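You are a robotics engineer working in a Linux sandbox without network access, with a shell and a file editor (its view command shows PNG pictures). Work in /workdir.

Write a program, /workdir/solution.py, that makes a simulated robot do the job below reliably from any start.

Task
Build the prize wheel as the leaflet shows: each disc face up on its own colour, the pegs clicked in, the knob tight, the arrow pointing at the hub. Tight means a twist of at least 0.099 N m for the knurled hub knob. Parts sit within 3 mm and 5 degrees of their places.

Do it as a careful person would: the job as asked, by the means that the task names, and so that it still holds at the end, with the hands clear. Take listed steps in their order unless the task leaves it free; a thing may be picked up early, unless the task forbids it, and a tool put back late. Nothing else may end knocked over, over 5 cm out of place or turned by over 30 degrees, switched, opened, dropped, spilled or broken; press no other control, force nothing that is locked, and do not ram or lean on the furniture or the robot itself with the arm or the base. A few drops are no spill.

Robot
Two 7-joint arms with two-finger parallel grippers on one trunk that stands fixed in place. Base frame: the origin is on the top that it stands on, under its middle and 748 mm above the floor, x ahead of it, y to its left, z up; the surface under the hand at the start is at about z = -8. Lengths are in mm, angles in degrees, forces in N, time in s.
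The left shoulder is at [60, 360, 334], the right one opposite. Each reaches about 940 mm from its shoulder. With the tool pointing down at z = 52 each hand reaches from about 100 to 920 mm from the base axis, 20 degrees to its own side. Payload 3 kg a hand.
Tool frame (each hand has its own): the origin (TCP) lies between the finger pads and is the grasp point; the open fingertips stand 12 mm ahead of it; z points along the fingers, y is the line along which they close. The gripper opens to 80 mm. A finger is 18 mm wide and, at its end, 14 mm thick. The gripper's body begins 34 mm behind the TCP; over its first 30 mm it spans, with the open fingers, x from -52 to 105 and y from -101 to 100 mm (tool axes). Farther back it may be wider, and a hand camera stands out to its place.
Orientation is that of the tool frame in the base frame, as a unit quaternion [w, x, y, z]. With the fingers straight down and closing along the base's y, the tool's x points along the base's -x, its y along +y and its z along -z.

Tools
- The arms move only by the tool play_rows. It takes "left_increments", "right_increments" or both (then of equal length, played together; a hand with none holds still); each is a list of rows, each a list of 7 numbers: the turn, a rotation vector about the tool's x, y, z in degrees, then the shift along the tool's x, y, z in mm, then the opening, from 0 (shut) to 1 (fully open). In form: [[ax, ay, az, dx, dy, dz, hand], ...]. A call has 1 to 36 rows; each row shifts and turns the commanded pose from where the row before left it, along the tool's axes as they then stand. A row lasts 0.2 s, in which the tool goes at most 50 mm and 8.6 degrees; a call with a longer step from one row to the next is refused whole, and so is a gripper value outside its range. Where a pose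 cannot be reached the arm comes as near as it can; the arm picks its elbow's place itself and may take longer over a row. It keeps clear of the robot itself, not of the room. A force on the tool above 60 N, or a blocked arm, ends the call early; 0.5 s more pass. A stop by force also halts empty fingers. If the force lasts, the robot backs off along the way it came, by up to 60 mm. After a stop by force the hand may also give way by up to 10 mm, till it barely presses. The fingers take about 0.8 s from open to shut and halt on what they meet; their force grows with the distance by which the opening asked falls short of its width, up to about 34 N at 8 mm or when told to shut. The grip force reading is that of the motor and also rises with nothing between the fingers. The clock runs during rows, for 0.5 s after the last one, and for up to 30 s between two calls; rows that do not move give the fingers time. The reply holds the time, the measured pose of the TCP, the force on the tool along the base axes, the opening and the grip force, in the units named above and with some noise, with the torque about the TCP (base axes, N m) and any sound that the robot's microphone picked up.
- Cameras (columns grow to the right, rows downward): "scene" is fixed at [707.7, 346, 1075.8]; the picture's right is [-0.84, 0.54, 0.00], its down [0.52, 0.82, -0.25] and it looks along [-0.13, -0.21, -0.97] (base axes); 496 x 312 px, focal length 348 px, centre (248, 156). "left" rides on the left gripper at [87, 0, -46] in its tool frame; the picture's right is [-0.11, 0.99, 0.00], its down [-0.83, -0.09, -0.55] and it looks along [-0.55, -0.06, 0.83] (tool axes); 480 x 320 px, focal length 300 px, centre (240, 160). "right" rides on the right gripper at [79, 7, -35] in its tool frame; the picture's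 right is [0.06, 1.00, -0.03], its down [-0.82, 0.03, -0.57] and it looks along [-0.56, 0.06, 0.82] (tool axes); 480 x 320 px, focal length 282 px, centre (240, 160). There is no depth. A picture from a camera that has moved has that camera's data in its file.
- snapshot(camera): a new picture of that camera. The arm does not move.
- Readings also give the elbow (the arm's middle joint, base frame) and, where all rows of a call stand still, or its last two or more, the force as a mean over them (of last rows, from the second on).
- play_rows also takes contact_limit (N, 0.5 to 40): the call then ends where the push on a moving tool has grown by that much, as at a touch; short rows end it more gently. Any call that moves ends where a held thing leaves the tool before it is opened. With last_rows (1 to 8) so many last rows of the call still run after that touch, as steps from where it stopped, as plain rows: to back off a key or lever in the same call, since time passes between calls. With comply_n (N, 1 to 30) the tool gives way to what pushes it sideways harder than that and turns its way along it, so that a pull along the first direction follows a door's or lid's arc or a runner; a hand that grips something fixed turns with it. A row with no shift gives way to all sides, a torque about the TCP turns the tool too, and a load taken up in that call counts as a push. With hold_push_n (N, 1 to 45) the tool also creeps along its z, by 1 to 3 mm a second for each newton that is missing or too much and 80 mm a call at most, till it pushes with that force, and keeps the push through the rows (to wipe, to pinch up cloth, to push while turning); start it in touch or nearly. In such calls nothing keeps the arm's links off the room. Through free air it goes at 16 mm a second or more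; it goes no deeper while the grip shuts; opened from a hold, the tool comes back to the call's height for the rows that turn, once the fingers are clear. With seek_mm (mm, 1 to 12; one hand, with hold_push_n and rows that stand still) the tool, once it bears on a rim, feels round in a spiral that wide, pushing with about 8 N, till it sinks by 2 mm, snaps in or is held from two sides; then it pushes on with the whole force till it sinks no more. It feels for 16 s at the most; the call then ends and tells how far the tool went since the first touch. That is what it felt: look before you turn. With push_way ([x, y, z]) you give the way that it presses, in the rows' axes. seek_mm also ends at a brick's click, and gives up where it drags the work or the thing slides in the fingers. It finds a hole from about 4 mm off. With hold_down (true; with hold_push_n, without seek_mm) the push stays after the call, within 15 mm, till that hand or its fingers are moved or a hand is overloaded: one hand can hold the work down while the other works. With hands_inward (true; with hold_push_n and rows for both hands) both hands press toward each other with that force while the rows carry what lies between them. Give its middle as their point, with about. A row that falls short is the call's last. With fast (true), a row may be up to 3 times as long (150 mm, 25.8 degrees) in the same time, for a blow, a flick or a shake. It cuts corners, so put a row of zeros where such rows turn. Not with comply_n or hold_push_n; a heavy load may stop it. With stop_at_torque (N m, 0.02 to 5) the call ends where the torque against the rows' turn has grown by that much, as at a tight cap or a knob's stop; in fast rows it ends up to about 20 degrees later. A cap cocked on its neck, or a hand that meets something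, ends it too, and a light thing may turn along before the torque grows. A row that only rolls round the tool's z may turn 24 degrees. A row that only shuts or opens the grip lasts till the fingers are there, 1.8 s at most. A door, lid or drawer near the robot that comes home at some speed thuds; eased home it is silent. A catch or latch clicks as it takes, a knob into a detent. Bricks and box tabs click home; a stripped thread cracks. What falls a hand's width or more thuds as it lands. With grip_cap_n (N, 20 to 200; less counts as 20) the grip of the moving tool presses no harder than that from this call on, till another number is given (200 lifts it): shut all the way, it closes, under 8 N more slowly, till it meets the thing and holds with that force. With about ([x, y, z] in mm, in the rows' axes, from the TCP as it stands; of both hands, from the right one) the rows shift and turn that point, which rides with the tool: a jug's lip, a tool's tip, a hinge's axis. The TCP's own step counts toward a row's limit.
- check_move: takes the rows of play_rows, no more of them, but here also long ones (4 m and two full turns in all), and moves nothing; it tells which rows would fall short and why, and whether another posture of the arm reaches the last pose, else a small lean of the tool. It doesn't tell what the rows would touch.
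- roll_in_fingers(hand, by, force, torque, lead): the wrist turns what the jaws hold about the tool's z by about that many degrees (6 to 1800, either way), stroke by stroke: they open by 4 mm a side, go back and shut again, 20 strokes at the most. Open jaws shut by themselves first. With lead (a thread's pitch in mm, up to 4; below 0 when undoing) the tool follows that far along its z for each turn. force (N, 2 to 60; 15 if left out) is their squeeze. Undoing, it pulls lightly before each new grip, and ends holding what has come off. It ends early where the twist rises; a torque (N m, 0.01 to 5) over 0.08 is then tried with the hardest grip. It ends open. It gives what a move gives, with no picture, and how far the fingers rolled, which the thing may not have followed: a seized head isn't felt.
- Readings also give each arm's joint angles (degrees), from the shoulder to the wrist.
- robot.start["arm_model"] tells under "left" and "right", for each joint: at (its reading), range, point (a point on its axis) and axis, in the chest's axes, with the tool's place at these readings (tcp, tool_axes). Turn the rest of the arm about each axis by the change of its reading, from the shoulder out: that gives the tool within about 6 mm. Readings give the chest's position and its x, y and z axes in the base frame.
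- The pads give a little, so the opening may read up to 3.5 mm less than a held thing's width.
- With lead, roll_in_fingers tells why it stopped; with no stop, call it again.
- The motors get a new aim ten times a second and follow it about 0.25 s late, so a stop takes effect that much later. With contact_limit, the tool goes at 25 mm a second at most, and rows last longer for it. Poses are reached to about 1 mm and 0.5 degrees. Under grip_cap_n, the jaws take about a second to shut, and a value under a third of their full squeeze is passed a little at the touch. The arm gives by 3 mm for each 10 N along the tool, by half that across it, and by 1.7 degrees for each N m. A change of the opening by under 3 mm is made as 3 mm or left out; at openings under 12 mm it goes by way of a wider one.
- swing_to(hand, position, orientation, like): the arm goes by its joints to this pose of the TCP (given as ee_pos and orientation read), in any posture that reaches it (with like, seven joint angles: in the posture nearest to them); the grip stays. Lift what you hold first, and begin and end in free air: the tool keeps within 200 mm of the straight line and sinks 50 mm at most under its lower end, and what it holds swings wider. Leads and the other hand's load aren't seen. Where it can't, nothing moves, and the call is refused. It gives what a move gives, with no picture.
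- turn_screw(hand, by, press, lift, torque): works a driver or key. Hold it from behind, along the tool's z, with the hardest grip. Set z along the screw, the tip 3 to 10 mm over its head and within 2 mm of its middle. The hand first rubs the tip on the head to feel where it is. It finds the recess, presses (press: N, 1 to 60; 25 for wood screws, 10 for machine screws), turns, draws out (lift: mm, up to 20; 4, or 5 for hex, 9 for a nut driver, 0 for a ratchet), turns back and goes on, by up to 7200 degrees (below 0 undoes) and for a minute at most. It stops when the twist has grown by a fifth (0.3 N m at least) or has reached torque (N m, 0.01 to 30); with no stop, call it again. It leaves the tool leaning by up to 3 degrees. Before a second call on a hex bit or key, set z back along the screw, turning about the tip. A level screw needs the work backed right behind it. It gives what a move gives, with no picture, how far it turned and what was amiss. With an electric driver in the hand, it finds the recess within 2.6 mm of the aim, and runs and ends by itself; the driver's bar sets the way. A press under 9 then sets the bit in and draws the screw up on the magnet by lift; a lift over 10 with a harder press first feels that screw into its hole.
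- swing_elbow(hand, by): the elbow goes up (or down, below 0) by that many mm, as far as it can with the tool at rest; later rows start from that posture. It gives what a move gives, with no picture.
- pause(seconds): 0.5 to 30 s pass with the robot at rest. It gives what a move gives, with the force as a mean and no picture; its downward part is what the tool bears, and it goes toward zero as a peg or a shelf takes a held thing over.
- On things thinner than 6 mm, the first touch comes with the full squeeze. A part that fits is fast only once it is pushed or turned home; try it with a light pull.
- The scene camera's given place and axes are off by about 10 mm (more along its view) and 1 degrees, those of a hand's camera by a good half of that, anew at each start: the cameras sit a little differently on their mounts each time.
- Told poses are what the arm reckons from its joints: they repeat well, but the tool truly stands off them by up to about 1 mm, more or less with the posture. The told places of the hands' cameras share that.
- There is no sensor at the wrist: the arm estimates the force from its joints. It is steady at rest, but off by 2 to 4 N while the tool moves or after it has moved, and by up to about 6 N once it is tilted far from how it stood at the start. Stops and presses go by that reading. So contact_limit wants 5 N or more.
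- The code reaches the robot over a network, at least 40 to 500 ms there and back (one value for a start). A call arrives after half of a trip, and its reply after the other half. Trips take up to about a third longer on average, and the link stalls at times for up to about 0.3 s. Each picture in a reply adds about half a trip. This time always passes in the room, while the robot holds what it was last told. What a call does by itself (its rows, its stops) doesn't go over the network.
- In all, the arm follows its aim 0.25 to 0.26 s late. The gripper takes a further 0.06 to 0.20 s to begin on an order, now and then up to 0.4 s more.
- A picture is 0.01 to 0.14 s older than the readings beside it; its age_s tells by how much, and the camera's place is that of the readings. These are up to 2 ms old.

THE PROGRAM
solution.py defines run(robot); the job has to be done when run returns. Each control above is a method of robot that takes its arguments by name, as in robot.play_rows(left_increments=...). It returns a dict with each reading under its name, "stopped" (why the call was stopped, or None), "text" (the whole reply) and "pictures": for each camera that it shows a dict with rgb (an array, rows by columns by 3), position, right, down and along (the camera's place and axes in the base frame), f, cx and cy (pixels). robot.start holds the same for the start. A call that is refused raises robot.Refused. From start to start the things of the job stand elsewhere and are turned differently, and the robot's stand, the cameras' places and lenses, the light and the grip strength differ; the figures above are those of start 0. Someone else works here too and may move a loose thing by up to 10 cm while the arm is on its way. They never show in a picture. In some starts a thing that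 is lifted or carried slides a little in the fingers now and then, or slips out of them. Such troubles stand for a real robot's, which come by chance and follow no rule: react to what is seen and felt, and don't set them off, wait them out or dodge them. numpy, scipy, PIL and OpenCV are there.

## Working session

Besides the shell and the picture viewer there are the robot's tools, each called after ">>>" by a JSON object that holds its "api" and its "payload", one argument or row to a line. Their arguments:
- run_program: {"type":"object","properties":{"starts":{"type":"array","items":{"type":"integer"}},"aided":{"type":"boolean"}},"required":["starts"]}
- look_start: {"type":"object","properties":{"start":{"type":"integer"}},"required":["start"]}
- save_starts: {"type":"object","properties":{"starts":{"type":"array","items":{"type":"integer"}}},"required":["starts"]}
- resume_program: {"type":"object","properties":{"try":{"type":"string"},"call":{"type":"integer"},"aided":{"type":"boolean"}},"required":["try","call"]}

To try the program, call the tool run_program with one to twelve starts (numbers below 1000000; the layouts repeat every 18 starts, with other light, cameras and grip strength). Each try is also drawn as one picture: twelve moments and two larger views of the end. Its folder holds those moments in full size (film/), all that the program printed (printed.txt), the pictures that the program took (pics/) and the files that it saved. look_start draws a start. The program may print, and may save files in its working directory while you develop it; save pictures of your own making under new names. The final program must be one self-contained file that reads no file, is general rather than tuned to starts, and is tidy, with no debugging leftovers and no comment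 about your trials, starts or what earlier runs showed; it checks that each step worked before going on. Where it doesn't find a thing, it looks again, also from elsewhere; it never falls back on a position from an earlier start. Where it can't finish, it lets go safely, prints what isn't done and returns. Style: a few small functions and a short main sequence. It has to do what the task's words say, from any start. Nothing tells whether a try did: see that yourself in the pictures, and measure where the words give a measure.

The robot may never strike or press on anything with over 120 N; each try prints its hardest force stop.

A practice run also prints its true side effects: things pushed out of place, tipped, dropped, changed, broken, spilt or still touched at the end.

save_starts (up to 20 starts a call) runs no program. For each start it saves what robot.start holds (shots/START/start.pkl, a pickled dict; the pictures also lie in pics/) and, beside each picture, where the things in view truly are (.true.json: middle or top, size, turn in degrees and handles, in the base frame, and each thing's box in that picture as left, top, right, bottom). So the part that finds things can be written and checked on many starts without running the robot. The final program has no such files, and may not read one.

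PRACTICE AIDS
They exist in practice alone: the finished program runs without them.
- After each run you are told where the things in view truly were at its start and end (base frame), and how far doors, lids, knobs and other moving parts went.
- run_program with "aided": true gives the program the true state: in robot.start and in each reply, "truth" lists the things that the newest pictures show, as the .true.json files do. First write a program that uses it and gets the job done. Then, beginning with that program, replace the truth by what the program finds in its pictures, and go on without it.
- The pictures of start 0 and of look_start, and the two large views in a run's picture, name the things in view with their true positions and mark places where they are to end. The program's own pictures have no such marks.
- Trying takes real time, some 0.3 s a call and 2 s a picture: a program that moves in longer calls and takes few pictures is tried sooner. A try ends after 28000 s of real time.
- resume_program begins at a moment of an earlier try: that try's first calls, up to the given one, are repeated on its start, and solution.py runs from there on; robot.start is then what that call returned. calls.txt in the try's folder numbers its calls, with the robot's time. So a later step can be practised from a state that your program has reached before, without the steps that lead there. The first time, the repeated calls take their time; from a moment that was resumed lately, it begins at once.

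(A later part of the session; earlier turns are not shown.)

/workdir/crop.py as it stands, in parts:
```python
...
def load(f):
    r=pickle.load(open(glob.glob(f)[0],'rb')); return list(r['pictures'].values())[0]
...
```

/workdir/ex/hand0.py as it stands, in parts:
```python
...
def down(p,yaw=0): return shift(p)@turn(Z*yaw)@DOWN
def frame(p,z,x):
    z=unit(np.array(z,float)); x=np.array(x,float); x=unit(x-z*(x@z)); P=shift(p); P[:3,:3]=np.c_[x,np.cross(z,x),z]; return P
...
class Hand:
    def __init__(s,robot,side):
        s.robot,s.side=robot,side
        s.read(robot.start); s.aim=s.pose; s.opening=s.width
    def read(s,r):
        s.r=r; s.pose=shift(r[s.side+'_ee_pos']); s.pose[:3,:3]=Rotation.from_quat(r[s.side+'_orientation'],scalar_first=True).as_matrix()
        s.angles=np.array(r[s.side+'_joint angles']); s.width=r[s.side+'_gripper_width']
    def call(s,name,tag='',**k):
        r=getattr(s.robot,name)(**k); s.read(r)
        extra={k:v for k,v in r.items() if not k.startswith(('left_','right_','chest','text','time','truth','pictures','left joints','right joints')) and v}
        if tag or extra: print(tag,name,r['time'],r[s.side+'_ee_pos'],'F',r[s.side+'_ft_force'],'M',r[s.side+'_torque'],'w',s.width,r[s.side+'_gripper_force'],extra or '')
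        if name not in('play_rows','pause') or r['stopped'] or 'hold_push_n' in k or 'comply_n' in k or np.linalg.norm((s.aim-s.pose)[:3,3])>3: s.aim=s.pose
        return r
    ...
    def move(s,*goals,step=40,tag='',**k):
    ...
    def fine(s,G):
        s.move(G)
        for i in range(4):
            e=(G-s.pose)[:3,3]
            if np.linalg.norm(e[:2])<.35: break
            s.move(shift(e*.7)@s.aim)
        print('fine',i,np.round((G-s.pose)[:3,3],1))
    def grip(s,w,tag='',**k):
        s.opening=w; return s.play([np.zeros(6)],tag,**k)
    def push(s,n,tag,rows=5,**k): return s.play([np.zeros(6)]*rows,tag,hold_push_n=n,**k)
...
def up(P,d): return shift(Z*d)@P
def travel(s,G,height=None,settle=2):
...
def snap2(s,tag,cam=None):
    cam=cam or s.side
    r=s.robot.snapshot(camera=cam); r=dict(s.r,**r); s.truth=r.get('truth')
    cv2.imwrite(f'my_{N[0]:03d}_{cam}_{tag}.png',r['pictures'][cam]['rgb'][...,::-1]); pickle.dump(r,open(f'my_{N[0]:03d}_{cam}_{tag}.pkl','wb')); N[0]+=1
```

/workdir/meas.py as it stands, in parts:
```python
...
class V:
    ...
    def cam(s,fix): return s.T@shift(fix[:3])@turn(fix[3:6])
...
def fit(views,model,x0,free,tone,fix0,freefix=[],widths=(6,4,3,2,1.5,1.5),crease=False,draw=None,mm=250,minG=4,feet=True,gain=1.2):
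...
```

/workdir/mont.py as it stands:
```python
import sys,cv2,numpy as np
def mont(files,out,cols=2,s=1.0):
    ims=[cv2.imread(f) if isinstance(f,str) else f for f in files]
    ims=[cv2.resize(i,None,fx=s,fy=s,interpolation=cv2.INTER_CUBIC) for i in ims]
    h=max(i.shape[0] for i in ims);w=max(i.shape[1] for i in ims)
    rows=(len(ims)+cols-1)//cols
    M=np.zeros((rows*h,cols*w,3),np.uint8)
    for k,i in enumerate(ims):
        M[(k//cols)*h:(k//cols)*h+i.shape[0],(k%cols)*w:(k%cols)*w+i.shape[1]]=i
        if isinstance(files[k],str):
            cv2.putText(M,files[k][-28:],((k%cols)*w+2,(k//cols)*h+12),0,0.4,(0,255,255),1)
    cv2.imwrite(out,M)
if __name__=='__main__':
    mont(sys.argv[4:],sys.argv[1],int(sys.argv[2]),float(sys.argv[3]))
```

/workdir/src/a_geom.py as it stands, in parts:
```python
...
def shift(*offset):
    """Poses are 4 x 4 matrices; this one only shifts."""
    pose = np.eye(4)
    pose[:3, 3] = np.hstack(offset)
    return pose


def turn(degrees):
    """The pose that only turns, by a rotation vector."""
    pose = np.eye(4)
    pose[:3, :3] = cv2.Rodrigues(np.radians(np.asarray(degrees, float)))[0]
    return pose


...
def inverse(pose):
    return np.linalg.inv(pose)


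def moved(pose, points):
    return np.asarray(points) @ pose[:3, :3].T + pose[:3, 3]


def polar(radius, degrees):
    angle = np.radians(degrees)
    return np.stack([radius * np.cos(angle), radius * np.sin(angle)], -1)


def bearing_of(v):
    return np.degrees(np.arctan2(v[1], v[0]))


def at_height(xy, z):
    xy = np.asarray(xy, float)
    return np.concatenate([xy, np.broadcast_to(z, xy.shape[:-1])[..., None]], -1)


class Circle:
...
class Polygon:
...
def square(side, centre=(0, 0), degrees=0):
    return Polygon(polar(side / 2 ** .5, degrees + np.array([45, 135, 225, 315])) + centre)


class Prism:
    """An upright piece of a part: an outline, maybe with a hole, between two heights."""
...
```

View /workdir/v/a.png

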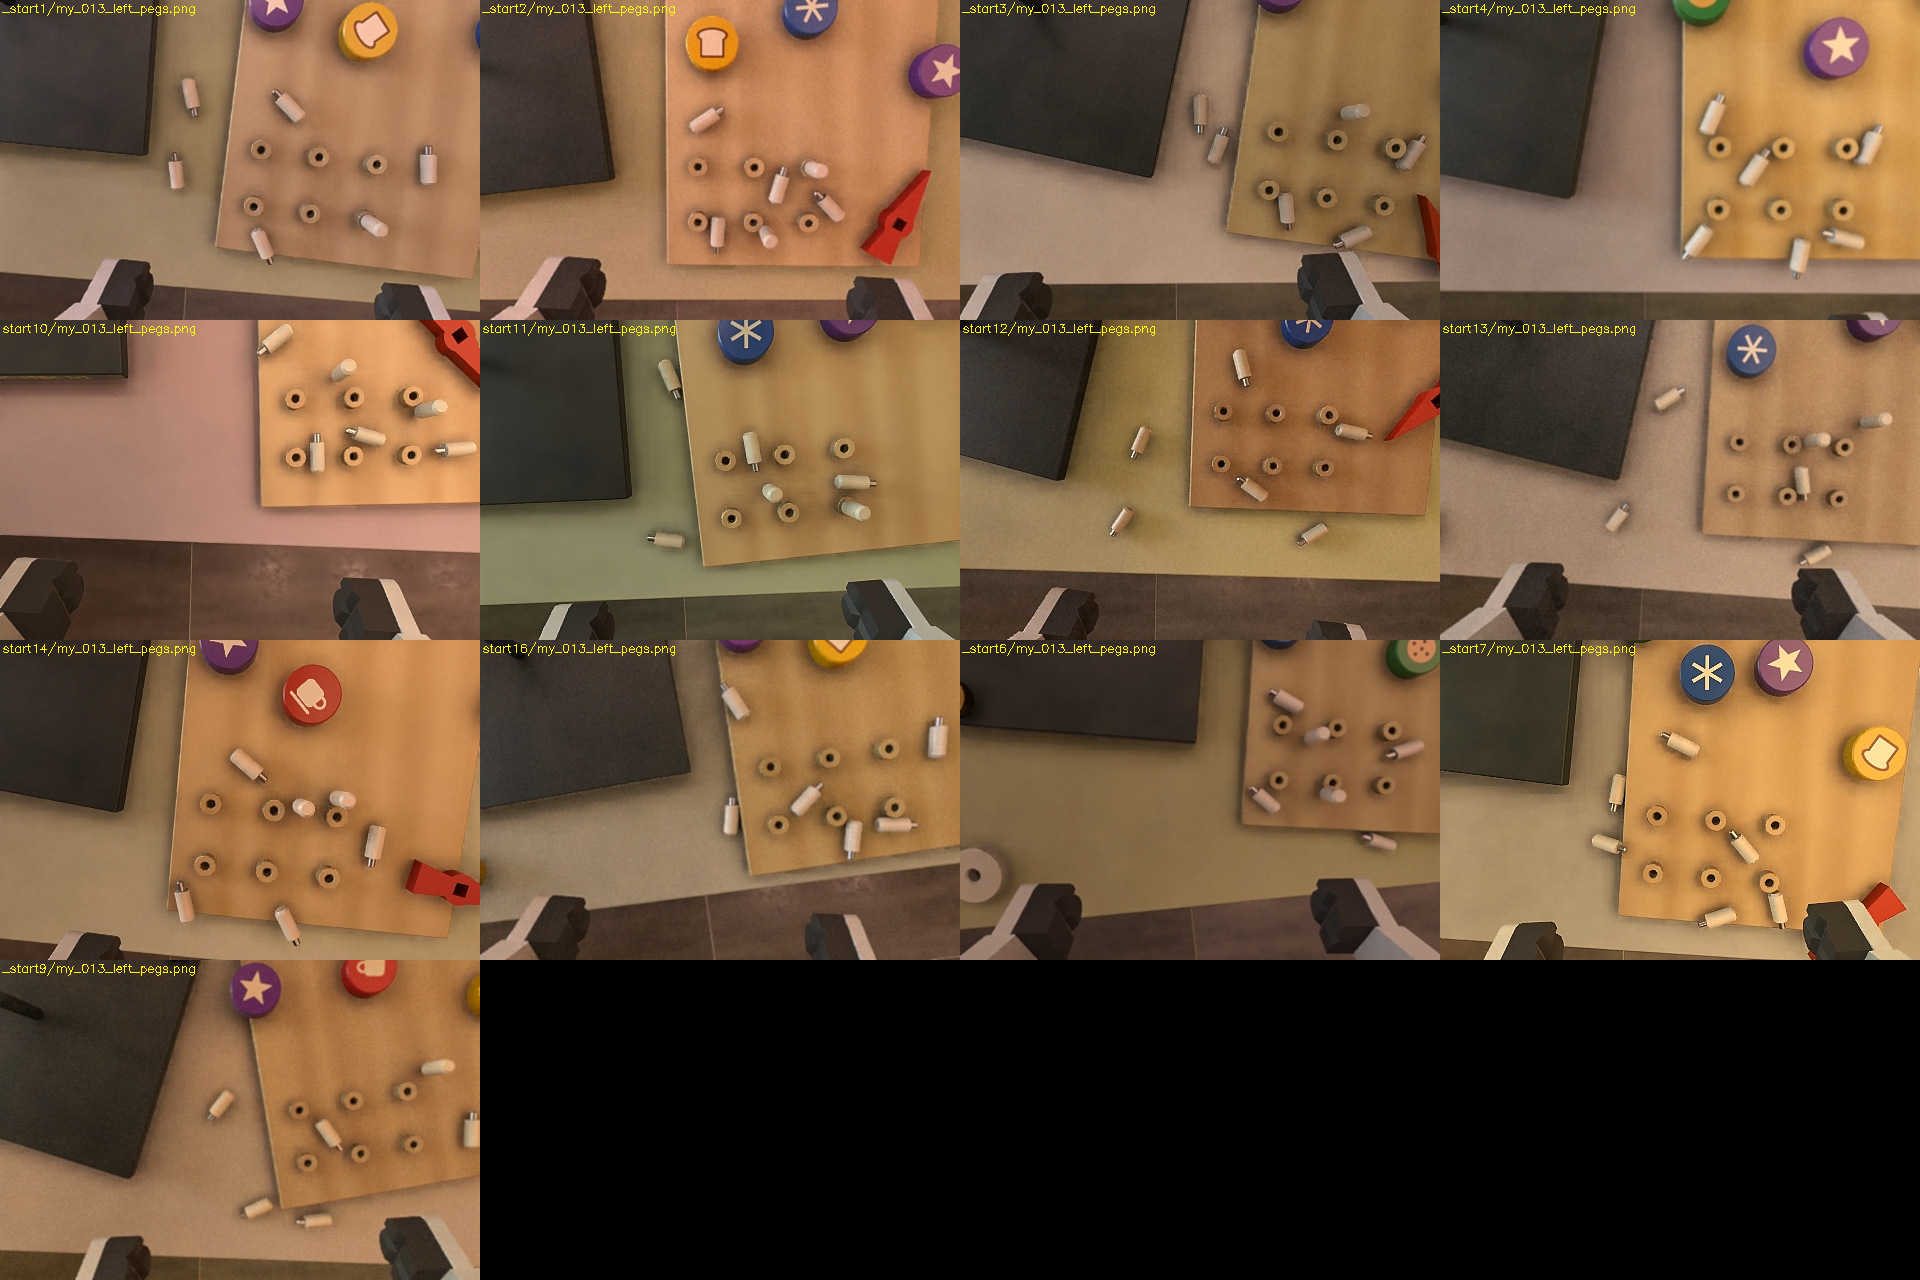

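View /workdir/v/b.png

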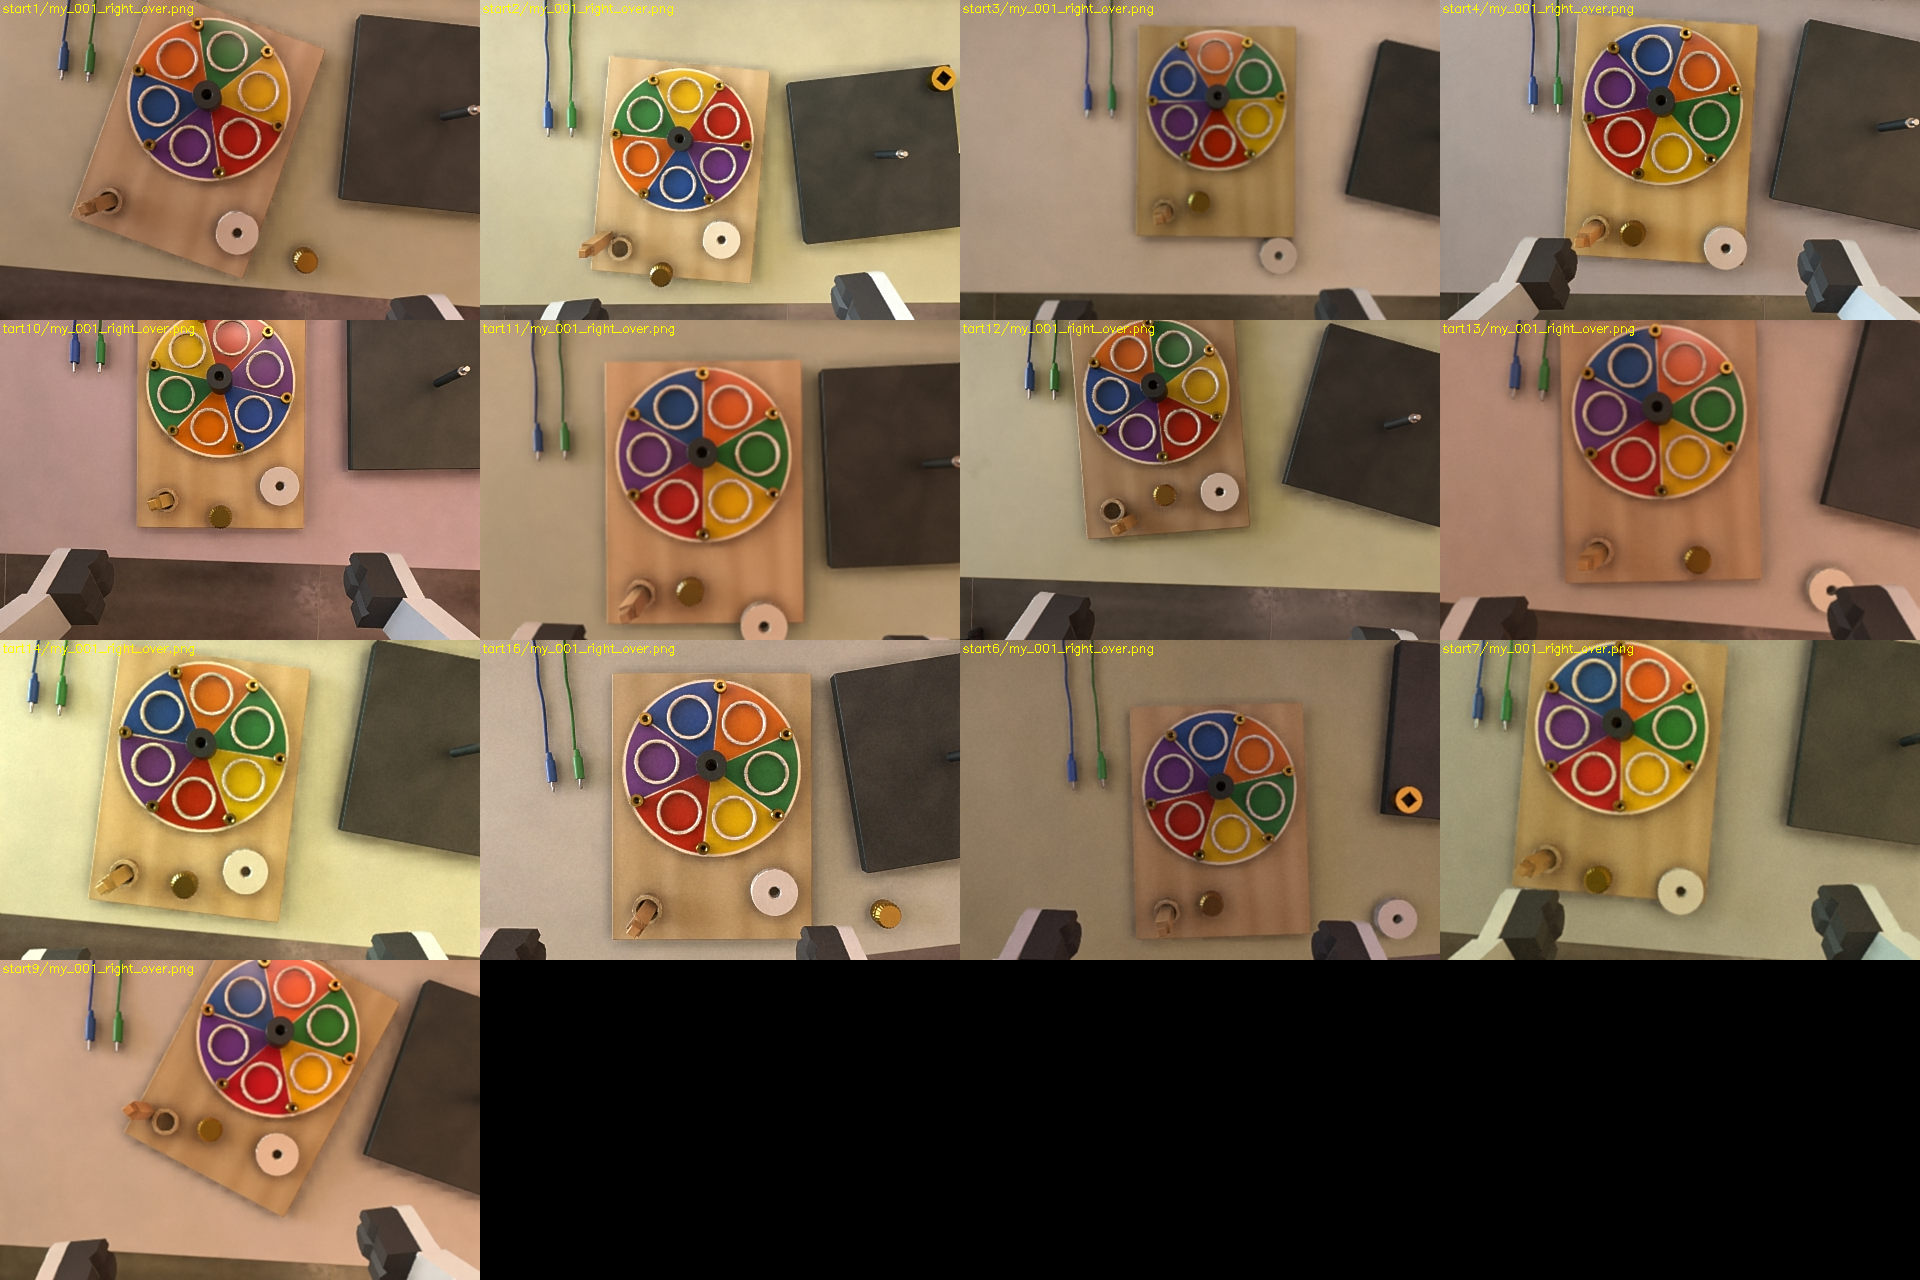

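```bash
cd /workdir; sed -i 's/s.opening=s.width/s.opening=min(80,s.width)/' ex/hand0.py
cat > m3.py <<'E'
from meas import *
vs=[V(f'runs/008_start0/my_{i:03d}*.pkl') for i in range(11,16)]
def wheel(x):
    S=[Prism(Circle(x['ro'],polar(x['rc'],60*k)),0,x['h'],Circle(x['ri'],polar(x['rc'],60*k))) for k in range(6)]
    S+=[Prism(Circle(17),0,45)]
    return shift(x['x'],x['y'],x['z'])@turn([x['a'],x['b'],0])@turn(Z*x['yaw']),S,range(6)
x=dict(x=509,y=14,z=31.5,yaw=-127,a=0,b=0,ro=26.2,ri=22.9,rc=65.1,h=4.2)
x,fix=fit(vs,wheel,x,[],white,[0,0,0,0,0,0,0,0],[0,1,2],widths=(14,12,10,8,5,3,2))
x,fix=fit(vs,wheel,x,['x','y','z','yaw','a','b'],white,fix,[0,1,2,3,4,5],widths=(4,3,2,1.5))
pickle.dump(fix,open('fix0l.pkl','wb'))
def sock(x): return shift(x['x'],x['y'],x['z'])@turn(Z*x['yaw']),[Prism(Circle(x['r']),-12,0,square(x['hole']))],[0]
fit([vs[0],vs[2],vs[3]],sock,dict(x=400,y=104,z=23,yaw=50,r=17,hole=16.6),['x','y','z','yaw','r','hole'],colour,fix,widths=(5,3,2,1.5),crease=True,feet=False)
A=lambda i:V(f'runs/004_start0/my_{i:03d}*.pkl'); D=[]
def peg(x): return shift(x['x'],x['y'],x['z'])@turn(Z*x['yaw'])@turn(Y*90),[Prism(Circle(x['r']),x['a'],x['b'],count=24),Prism(Circle(x['pr']),-17.3,x['a'],count=16),Prism(Circle(x['tr']),x['b'],x['c'],count=16)],[0,1,2]
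for t in vs[0].r['truth']+pickle.load(open('runs/009_start1/things.pkl','rb'))+pickle.load(open('runs/010_start6/things.pkl','rb')):
    if not any(k in t['name'] for k in('disc','peg','plug')): print({k:v for k,v in t.items() if k!='box'}.values())
fit([A(9),A(10),A(8)],peg,dict(x=657,y=218,z=10.5,yaw=66,r=6,a=-8,b=15.5,c=17.3,tr=4.5,pr=3),['x','y','yaw','r','a','b','pr'],colour,fix,widths=(5,4,3,2,1.5),draw=D); D.pop()
def hold(x): return shift(x['x'],x['y'],4.4),[Prism(Circle(x['r']),0,x['h'],Circle(x['ri']))],[0]
v=A(9); d=v.cam(fix)
for u in((190,128),(333,152),(466,173),(190,243),(311,260),(424,275)):
    ray=d[:3,:3]@np.r_[(np.array(u)/1.35-v.c)/v.f,1]; c=d[:3,3]+ray*(12-d[2,3])/ray[2]
    fit([A(9),A(10),A(11),A(8)],hold,dict(x=c[0],y=c[1],r=8,h=8,ri=3.7),['x','y','r','h','ri'],colour,fix,widths=(3,2,1.5),crease=True,draw=D if u[0]==333 else None)
D=D[:4]
def arrow(x):
    a=np.linspace(x['a0'],x['a1'],6)
    half=np.vstack([[x['tip'],0.3],polar(x['r'],a),[-x['tail'],x['w']]])
    return shift(x['x'],x['y'],4.2)@turn(Z*x['yaw']),[Prism(Polygon(np.vstack([half,half[::-1]*[1,-1]])),-12.2,0,square(x['hole']),count=100)],[0]
v=A(12); d=v.cam(fix)
def bp(u):
    ray=d[:3,:3]@np.r_[((np.array(u)-[670,432])/1.35-v.c)/v.f,1]; return d[:3,3]+ray*(4.2-d[2,3])/ray[2]
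c=bp((1049,633)); tip=bp((864,674)); yaw=bearing_of(tip-c); T=inverse(shift(c)@turn(Z*yaw))
print([moved(T,bp(u)).round(1)[:2] for u in((864,674),(1186,556),(1186,642),(1012,612),(1083,597),(1020,667),(1092,650))])
fit([A(12),A(14)],arrow,dict(x=c[0],y=c[1],yaw=yaw,tip=56,tail=36,w=13,r=12,a0=50,a1=140,hole=10.5),['x','y','yaw','tip','tail','w','r','a0','a1','hole'],colour,fix,widths=(5,3,2,1.5),crease=True,draw=D)
mont(D,'v/a.png',3,.7)
E
python3 m3.py | grep -v '^   n' | cut -c1-250
```

```text
{} fix [-7.203, 3.05, 7.037, 0.0, 0.0, 0.0, 0.0, 0.0]
{'x': 509.21, 'y': 13.89, 'z': 31.53, 'yaw': -126.71, 'a': -0.15, 'b': -0.0} fix [-7.699, 4.227, 6.769, 0.251, 0.157, 0.028, 0.0, 0.0]
{'x': 400.26, 'y': 103.41, 'z': 22.42, 'yaw': 50.93, 'r': 17.26, 'hole': 16.33} fix 
dict_values(['prize wheel stand', [509.0, 14.0, 30.0], [244.0, 244.0, 76.0], 95.0, 0, [-8.0, 68.0]])
dict_values(['nylon bearing', [509.0, 15.0, 18.0], [55.0, 55.0, 12.0], 160.0, 0, [12.0, 24.0]])
dict_values(['six-colour prize wheel', [509.0, 14.0, 42.0], [213.0, 213.0, 37.0], -127.0, 0, [24.0, 60.0]])
dict_values(['pointer post', [619.0, -361.0, 42.0], [16.0, 16.0, 75.0], -142.0, 25, [4.0, 79.0]])
dict_values(['arrow pointer', [589.0, 513.0, -2.0], [92.0, 26.0, 12.0], 98.0, 0, [-8.0, 4.0]])
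dict_values(['knurled hub knob', [509.0, 14.0, 70.0], [33.0, 33.0, 17.0], -41.0, 0, [61.0, 79.0]])
dict_values(['wheel parts board', [513.0, -270.0, 6.0], [244.0, 325.0, 28.0], 86.0, 0, [-8.0, 21.0]])
dict_values(['prize wheel stand', [484.0, 28.0, 31.0], [240.0, 240.0, 75.0], 85.0, 0, [-6.0, 68.0]])
dict_values(['nylon bearing', [636.0, -234.0, 12.0], [54.0, 54.0, 12.0], 112.0, 0, [6.0, 18.0]])
dict_values(['six-colour prize wheel', [467.0, -273.0, 24.0], [210.0, 210.0, 36.0], 39.0, 0, [6.0, 42.0]])
dict_values(['pointer post', [598.0, -398.0, 43.0], [16.0, 16.0, 74.0], -158.0, 0, [6.0, 80.0]])
dict_values(['arrow pointer', [616.0, 503.0, 0.0], [91.0, 26.0, 12.0], -155.0, 0, [-6.0, 6.0]])
dict_values(['prize wheel stand', [445.0, 131.0, 33.0], [227.0, 227.0, 71.0], -95.0, 0, [-3.0, 68.0]])
dict_values(['nylon bearing', [684.0, 29.0, 3.0], [51.0, 51.0, 11.0], -61.0, 0, [-3.0, 9.0]])
dict_values(['six-colour prize wheel', [515.0, -205.0, 26.0], [198.0, 198.0, 34.0], -46.0, 0, [9.0, 43.0]])
dict_values(['pointer post', [673.0, -270.0, 44.0], [15.0, 15.0, 70.0], 100.0, 0, [9.0, 79.0]])
dict_values(['arrow pointer', [618.0, 512.0, 14.0], [86.0, 25.0, 11.0], -62.0, 0, [9.0, 20.0]])
{'x': 657.4, 'y': 218.71, 'yaw': 67.33, 'r': 6.0, 'a': -9.19, 'b': 15.01, 'pr': 2.49} fix 
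{'x': 578.49, 'y': 218.11, 'r': 8.62, 'h': 8.86, 'ri': 3.54} fix 
{'x': 592.65, 'y': 266.84, 'r': 8.66, 'h': 8.83, 'ri': 3.49} fix 
{'x': 606.8, 'y': 315.61, 'r': 8.67, 'h': 8.84, 'ri': 3.5} fix 
{'x': 627.57, 'y': 203.67, 'r': 8.72, 'h': 8.57, 'ri': 3.52} fix 
{'x': 641.79, 'y': 252.41, 'r': 8.74, 'h': 8.52, 'ri': 3.5} fix 
{'x': 656.66, 'y': 301.74, 'r': 8.79, 'h': 7.68, 'ri': 3.51} fix 
[array([54.2,  0. ]), array([-36., -13.]), array([-36.1,  12.5]), array([ 8.2, -8.8]), array([-10.4,  -8.4]), array([10.1,  9.1]), array([-10.6,   8.5])]
{'x': 587.63, 'y': 521.91, 'yaw': -81.68, 'tip': 54.64, 'tail': 36.17, 'w': 13.12, 'r': 13.25, 'a0': 46.15, 'a1': 142.02, 'hole': 10.55} fix 
```

View /workdir/v/a.png

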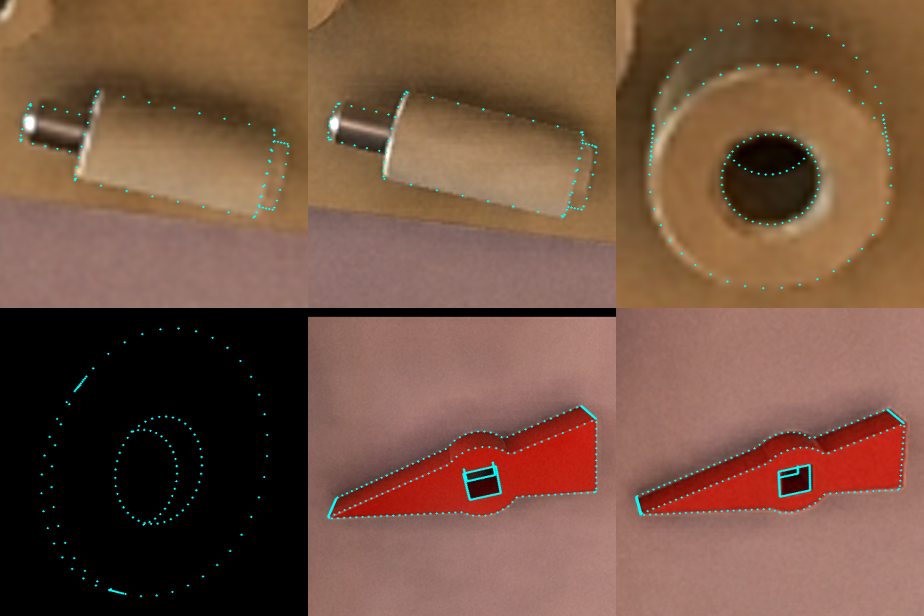

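```bash
cd /workdir
python3 - <<'E' | grep -v '^   n'
exec(open('m3.py').read().split("x=dict")[0])
fix=pickle.load(open('fix0l.pkl','rb'));A=lambda i:V(f'runs/004_start0/my_{i:03d}*.pkl')
def peg(x): return shift(x['x'],x['y'],x['z'])@turn(Z*x['yaw'])@turn(Y*90),[Prism(Circle(6.1),-9.1,15.2,count=24),Prism(Circle(2.6),-17.3,-9,count=16),Prism(Circle(4.5),15.2,17.3,count=16)],[0,1,2]
a=A(9);a.vmax=300
fit([a,vs[2]],peg,dict(x=695,y=117,z=-1.7,yaw=-120),['x','y','yaw'],colour,fix,widths=(5,4,3,2,1.5))
def disc(x): return shift(x['x'],x['y'],19.7),[Prism(Circle(x['r']),-15.2,0)],[0]
fit([A(8),A(13)],disc,dict(x=480,y=348,r=22),['x','y','r'],colour,fix)
E
python3 - <<'E'
s=open('/workdir/ex/hand0.py').read()
s=s.replace("'left joints','right joints'))","'left joints','right joints','stopped in'))").replace("extra or '')","{k:str(v)[-60:] if 'stop' not in k else str(v)[24:80] for k,v in extra.items()} or '')")
open('/workdir/ex/hand0.py','w').write(s)
E
python3 -c "
import pickle;d=pickle.load(open('/workdir/shots/0/start.pkl','rb'));print('ARM=',d['arm_model'])" > ex/arm.py
cat > ex/e7.py <<'E'
def run(robot):
    print(robot.start.keys())
    robot.start=dict(robot.pause(seconds=.5),arm_model=ARM)
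    R=Hand(robot,'right'); L=Hand(robot,'left')
    W=np.array([509.2,13.9])
    def pick(H,G,w,tag):
        H.opening=w; H.travel(up(G,25),130,0); H.move(G,contact_limit=8); H.grip(0,tag+' grip')
    def tr(n): print([(t['name'],t['centre'],t['tilt'],t['foot_top_z']) for t in robot.snapshot(camera='left')['truth'] if n in t['name'] and 'box' in t and t['centre'][1]<125 and t['centre'][0]<640])
    pick(L,down([480,348,21.7],-7),60,'disc')
    G=down([*(W+polar(65.1,-6.7)),48.8],-7)
    L.travel(up(G,15),115); L.fine(up(G,7)); snap2(L,'disc'); L.move(up(G,-2),contact_limit=6,tag='desc'); L.grip(52); L.travel(up(G,70)); snap2(L,'disc');tr('green')
    pick(L,down([571,255,35],0),30,'peg')
    G=down([*(W+polar(95.6,-36.7)),62.4],-37)
    L.travel(up(G,20),125); L.fine(up(G,11)); snap2(L,'peg'); L.move(up(G,-2),contact_limit=6,tag='desc')
    L.push(12,'seek',seek_mm=3); snap2(L,'peg')
    L.push(25,'push',rows=8); L.push(40,'push',rows=8); snap2(L,'peg')
    L.grip(25); L.travel(up(G,70)); snap2(L,'peg');tr('peg')
    a=at_height(polar(1,YAW),0)
    pick(L,down(np.array([PX,PY,5.8])-6.5*a,YAW),30,'lying')
    L.travel(down([473,230,200],0),130); snap2(L,'held')
    R.opening=24; R.travel(frame([520,50,250],[-.55,.83,0],[-1,0,0])); snap2(R,'side')
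    L.travel(down([473,200,200],-90)); snap2(R,'front')
    L.travel(down([473,130,240],-90)); snap2(R,'front')
    L.travel(down([473,230,240],-90))
    zl=np.array([0,-.707,-.707]); xl=np.array([0,.707,-.707]); P=frame([520,270,140],zl,xl)
    L.travel(P)
    c=moved(P,[-6.5,0,7.5])
    G=frame(c-xl*(12+4),xl,-X)
    R.travel(G@shift(0,0,-50)); snap2(R,'ho'); snap2(R,'ho','scene')
    print(robot.check_move(right_increments=[[0,0,0,0,0,5,.3]]*14)['text'])
    R.move(G@shift(0,0,-20),tag='near'); snap2(R,'ho')
    R.move(G,contact_limit=6,tag='at'); print(G[:3,3]); snap2(R,'ho'); snap2(R,'ho','left')
E
echo ok
```

```text
{'x': 697.93, 'y': 115.93, 'yaw': -133.38} fix 
{'x': 479.93, 'y': 348.04, 'r': 21.55} fix 
ok
```

```bash
cd /workdir && ls && cat src/a_geom.py src/b_kin.py
```

```text
crop.py
ex
fix0l.pkl
fix0r.pkl
k1.py
m1.py
m2.py
m3.py
meas.py
mont.py
pics
runs
shots
solution.py
src
start0
v
import itertools

import cv2
import numpy as np
from scipy import ndimage
from scipy.optimize import least_squares
from scipy.spatial.transform import Rotation

X, Y, Z = np.eye(3)


# ---------------------------------------------------------------- geometry

def unit(v):
    return v / (np.linalg.norm(v, axis=-1, keepdims=True) + 1e-12)


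def shift(*offset):
    """Poses are 4 x 4 matrices; this one only shifts."""
    pose = np.eye(4)
    pose[:3, 3] = np.hstack(offset)
    return pose


def turn(degrees):
    """The pose that only turns, by a rotation vector."""
    pose = np.eye(4)
    pose[:3, :3] = cv2.Rodrigues(np.radians(np.asarray(degrees, float)))[0]
    return pose


def turn_of(pose):
    return Rotation.from_matrix(pose[:3, :3]).as_rotvec(degrees=True)


def inverse(pose):
    return np.linalg.inv(pose)


def moved(pose, points):
    return np.asarray(points) @ pose[:3, :3].T + pose[:3, 3]


def polar(radius, degrees):
    angle = np.radians(degrees)
    return np.stack([radius * np.cos(angle), radius * np.sin(angle)], -1)


def bearing_of(v):
    return np.degrees(np.arctan2(v[1], v[0]))


def at_height(xy, z):
    xy = np.asarray(xy, float)
    return np.concatenate([xy, np.broadcast_to(z, xy.shape[:-1])[..., None]], -1)


class Circle:
    def __init__(self, radius, centre=(0, 0)):
        self.radius, self.centre = radius, np.array(centre, float)

    def distance(self, xy):
        return np.linalg.norm(xy - self.centre, axis=-1) - self.radius

    def rim(self, count):
        """Points round the outline, and the outward normals there."""
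        normal = polar(1, np.linspace(0, 360, count, endpoint=False))
        return self.centre + self.radius * normal, normal

    def corners(self, eye):
        """Where an upright wall on this outline shows an upright edge to the eye."""
        away = eye - self.centre
        spread = np.degrees(np.arccos(min(1, self.radius / (np.linalg.norm(away) + 1e-9))))
        normal = polar(1, bearing_of(away) + np.array([-spread, spread]))
        return self.centre + self.radius * normal, normal


class Polygon:
    def __init__(self, points):
        self.points = np.array(points, float)
        self.sides = np.roll(self.points, -1, 0) - self.points
        self.normals = unit(self.sides)[:, ::-1] * [1, -1]

    def distance(self, xy):
        d = xy[..., None, :] - self.points
        along = np.clip((d * self.sides).sum(-1) / (self.sides ** 2).sum(-1), 0, 1)
        gap = np.linalg.norm(d - along[..., None] * self.sides, axis=-1).min(-1)
        level = (d[..., 1] >= 0) != (d[..., 1] >= self.sides[:, 1])
        crossings = (level & ((d * self.normals).sum(-1) * self.sides[:, 1] < 0)).sum(-1)
        return np.where(crossings % 2, -gap, gap)

    def rim(self, count):
        ends = np.r_[0, np.cumsum(np.linalg.norm(self.sides, axis=1))]
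        place = np.interp((np.arange(count) + .5) / count * ends[-1], ends, np.arange(len(ends)))
        side = place.astype(int)
        return self.points[side] + (place - side)[:, None] * self.sides[side], self.normals[side]

    def corners(self, eye):
        before = np.roll(self.normals, 1, 0)
        sharp = (before * self.normals).sum(1) < .5
        return self.points[sharp], unit(before + self.normals)[sharp]


def square(side, centre=(0, 0), degrees=0):
    return Polygon(polar(side / 2 ** .5, degrees + np.array([45, 135, 225, 315])) + centre)


class Prism:
    """An upright piece of a part: an outline, maybe with a hole, between two heights."""

    def __init__(self, outline, foot, top, hole=None, count=40):
        self.outline, self.foot, self.top, self.hole, self.count = outline, foot, top, hole, count

    def distance(self, points):
        flat = self.outline.distance(points[..., :2])
        if self.hole:
            flat = np.maximum(flat, -self.hole.distance(points[..., :2]))
        return np.maximum(flat, np.maximum(self.foot - points[..., 2], points[..., 2] - self.top))

    def edges(self, eye):
        """Rows of point, tangent, outward direction and whether it is a contour to the eye."""
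        rows = []
        for outline, sign in [(self.outline, 1)] + [(self.hole, -1)] * bool(self.hole):
            xy, normal = outline.rim(self.count)
            out = at_height(sign * normal, 0)
            wall_seen = ((eye[:2] - xy) * out[:, :2]).sum(1) > 0
            for z, up in (self.top, 1), (self.foot, -1):
                contour = wall_seen != ((eye[2] - z) * up > 0)
                rows.append(np.c_[at_height(xy, z), np.cross(Z, out), out + up * Z, contour])
        heights = np.linspace(self.foot, self.top, self.count // 4 + 2)[1:-1]
        for xy, normal in zip(*self.outline.corners(eye[:2])):
            rows.append([[*xy, z, *Z, *normal, 0, True] for z in heights])
        return np.vstack(rows)


class Joints:
    """One arm's kinematics, from the model that the robot gives."""

    def __init__(self, model, chest):
        self.zero = np.array(model["at"])
        self.low, self.high = np.array(model["range"]).T
        self.points = moved(chest, model["point"])
        self.axes = unit(np.array(model["axis"]) @ chest[:3, :3].T)
        self.tool = chest @ shift(model["tcp"])
        self.tool[:3, :3] = chest[:3, :3] @ Rotation.from_matrix(np.transpose(model["tool_axes"])).as_matrix()

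    def forward(self, angles):
        """The tool's pose, and each joint's place and axis."""
        pose, points, axes = np.eye(4), [], []
        for point, axis, angle in zip(self.points, self.axes, angles - self.zero):
            points.append(moved(pose, point))
            axes.append(pose[:3, :3] @ axis)
            step = turn(axis * angle)
            step[:3, 3] = point - step[:3, :3] @ point
            pose = pose @ step
        return pose @ self.tool, np.array(points), np.array(axes)

    def solve(self, goal, angles, margin=6):
        """Joint angles near the given ones that reach the goal with the elbow up, or None."""
        angles = np.array(angles, float)
        for step in range(40):
            pose, points, axes = self.forward(angles)
            error = np.r_[(goal - pose)[:3, 3] / 5, turn_of(goal @ inverse(pose))]
            if step > 3 and np.linalg.norm(error) < .1:
                return angles
            jacobian = np.c_[np.radians(np.cross(axes, pose[:3, 3] - points)) / 5, axes].T
            pull = np.clip(angles, self.low + 2 * margin, self.high - 2 * margin) - angles
            pull[2] -= .3 * angles[2] * (step < 12)
            change = pull + np.linalg.solve(jacobian.T @ jacobian + 1e-3 * np.eye(7), jacobian.T @ (error - jacobian @ pull))
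            angles = np.clip(angles + change / max(1, abs(change).max() / 25), self.low + margin, self.high - margin)
        return None
```

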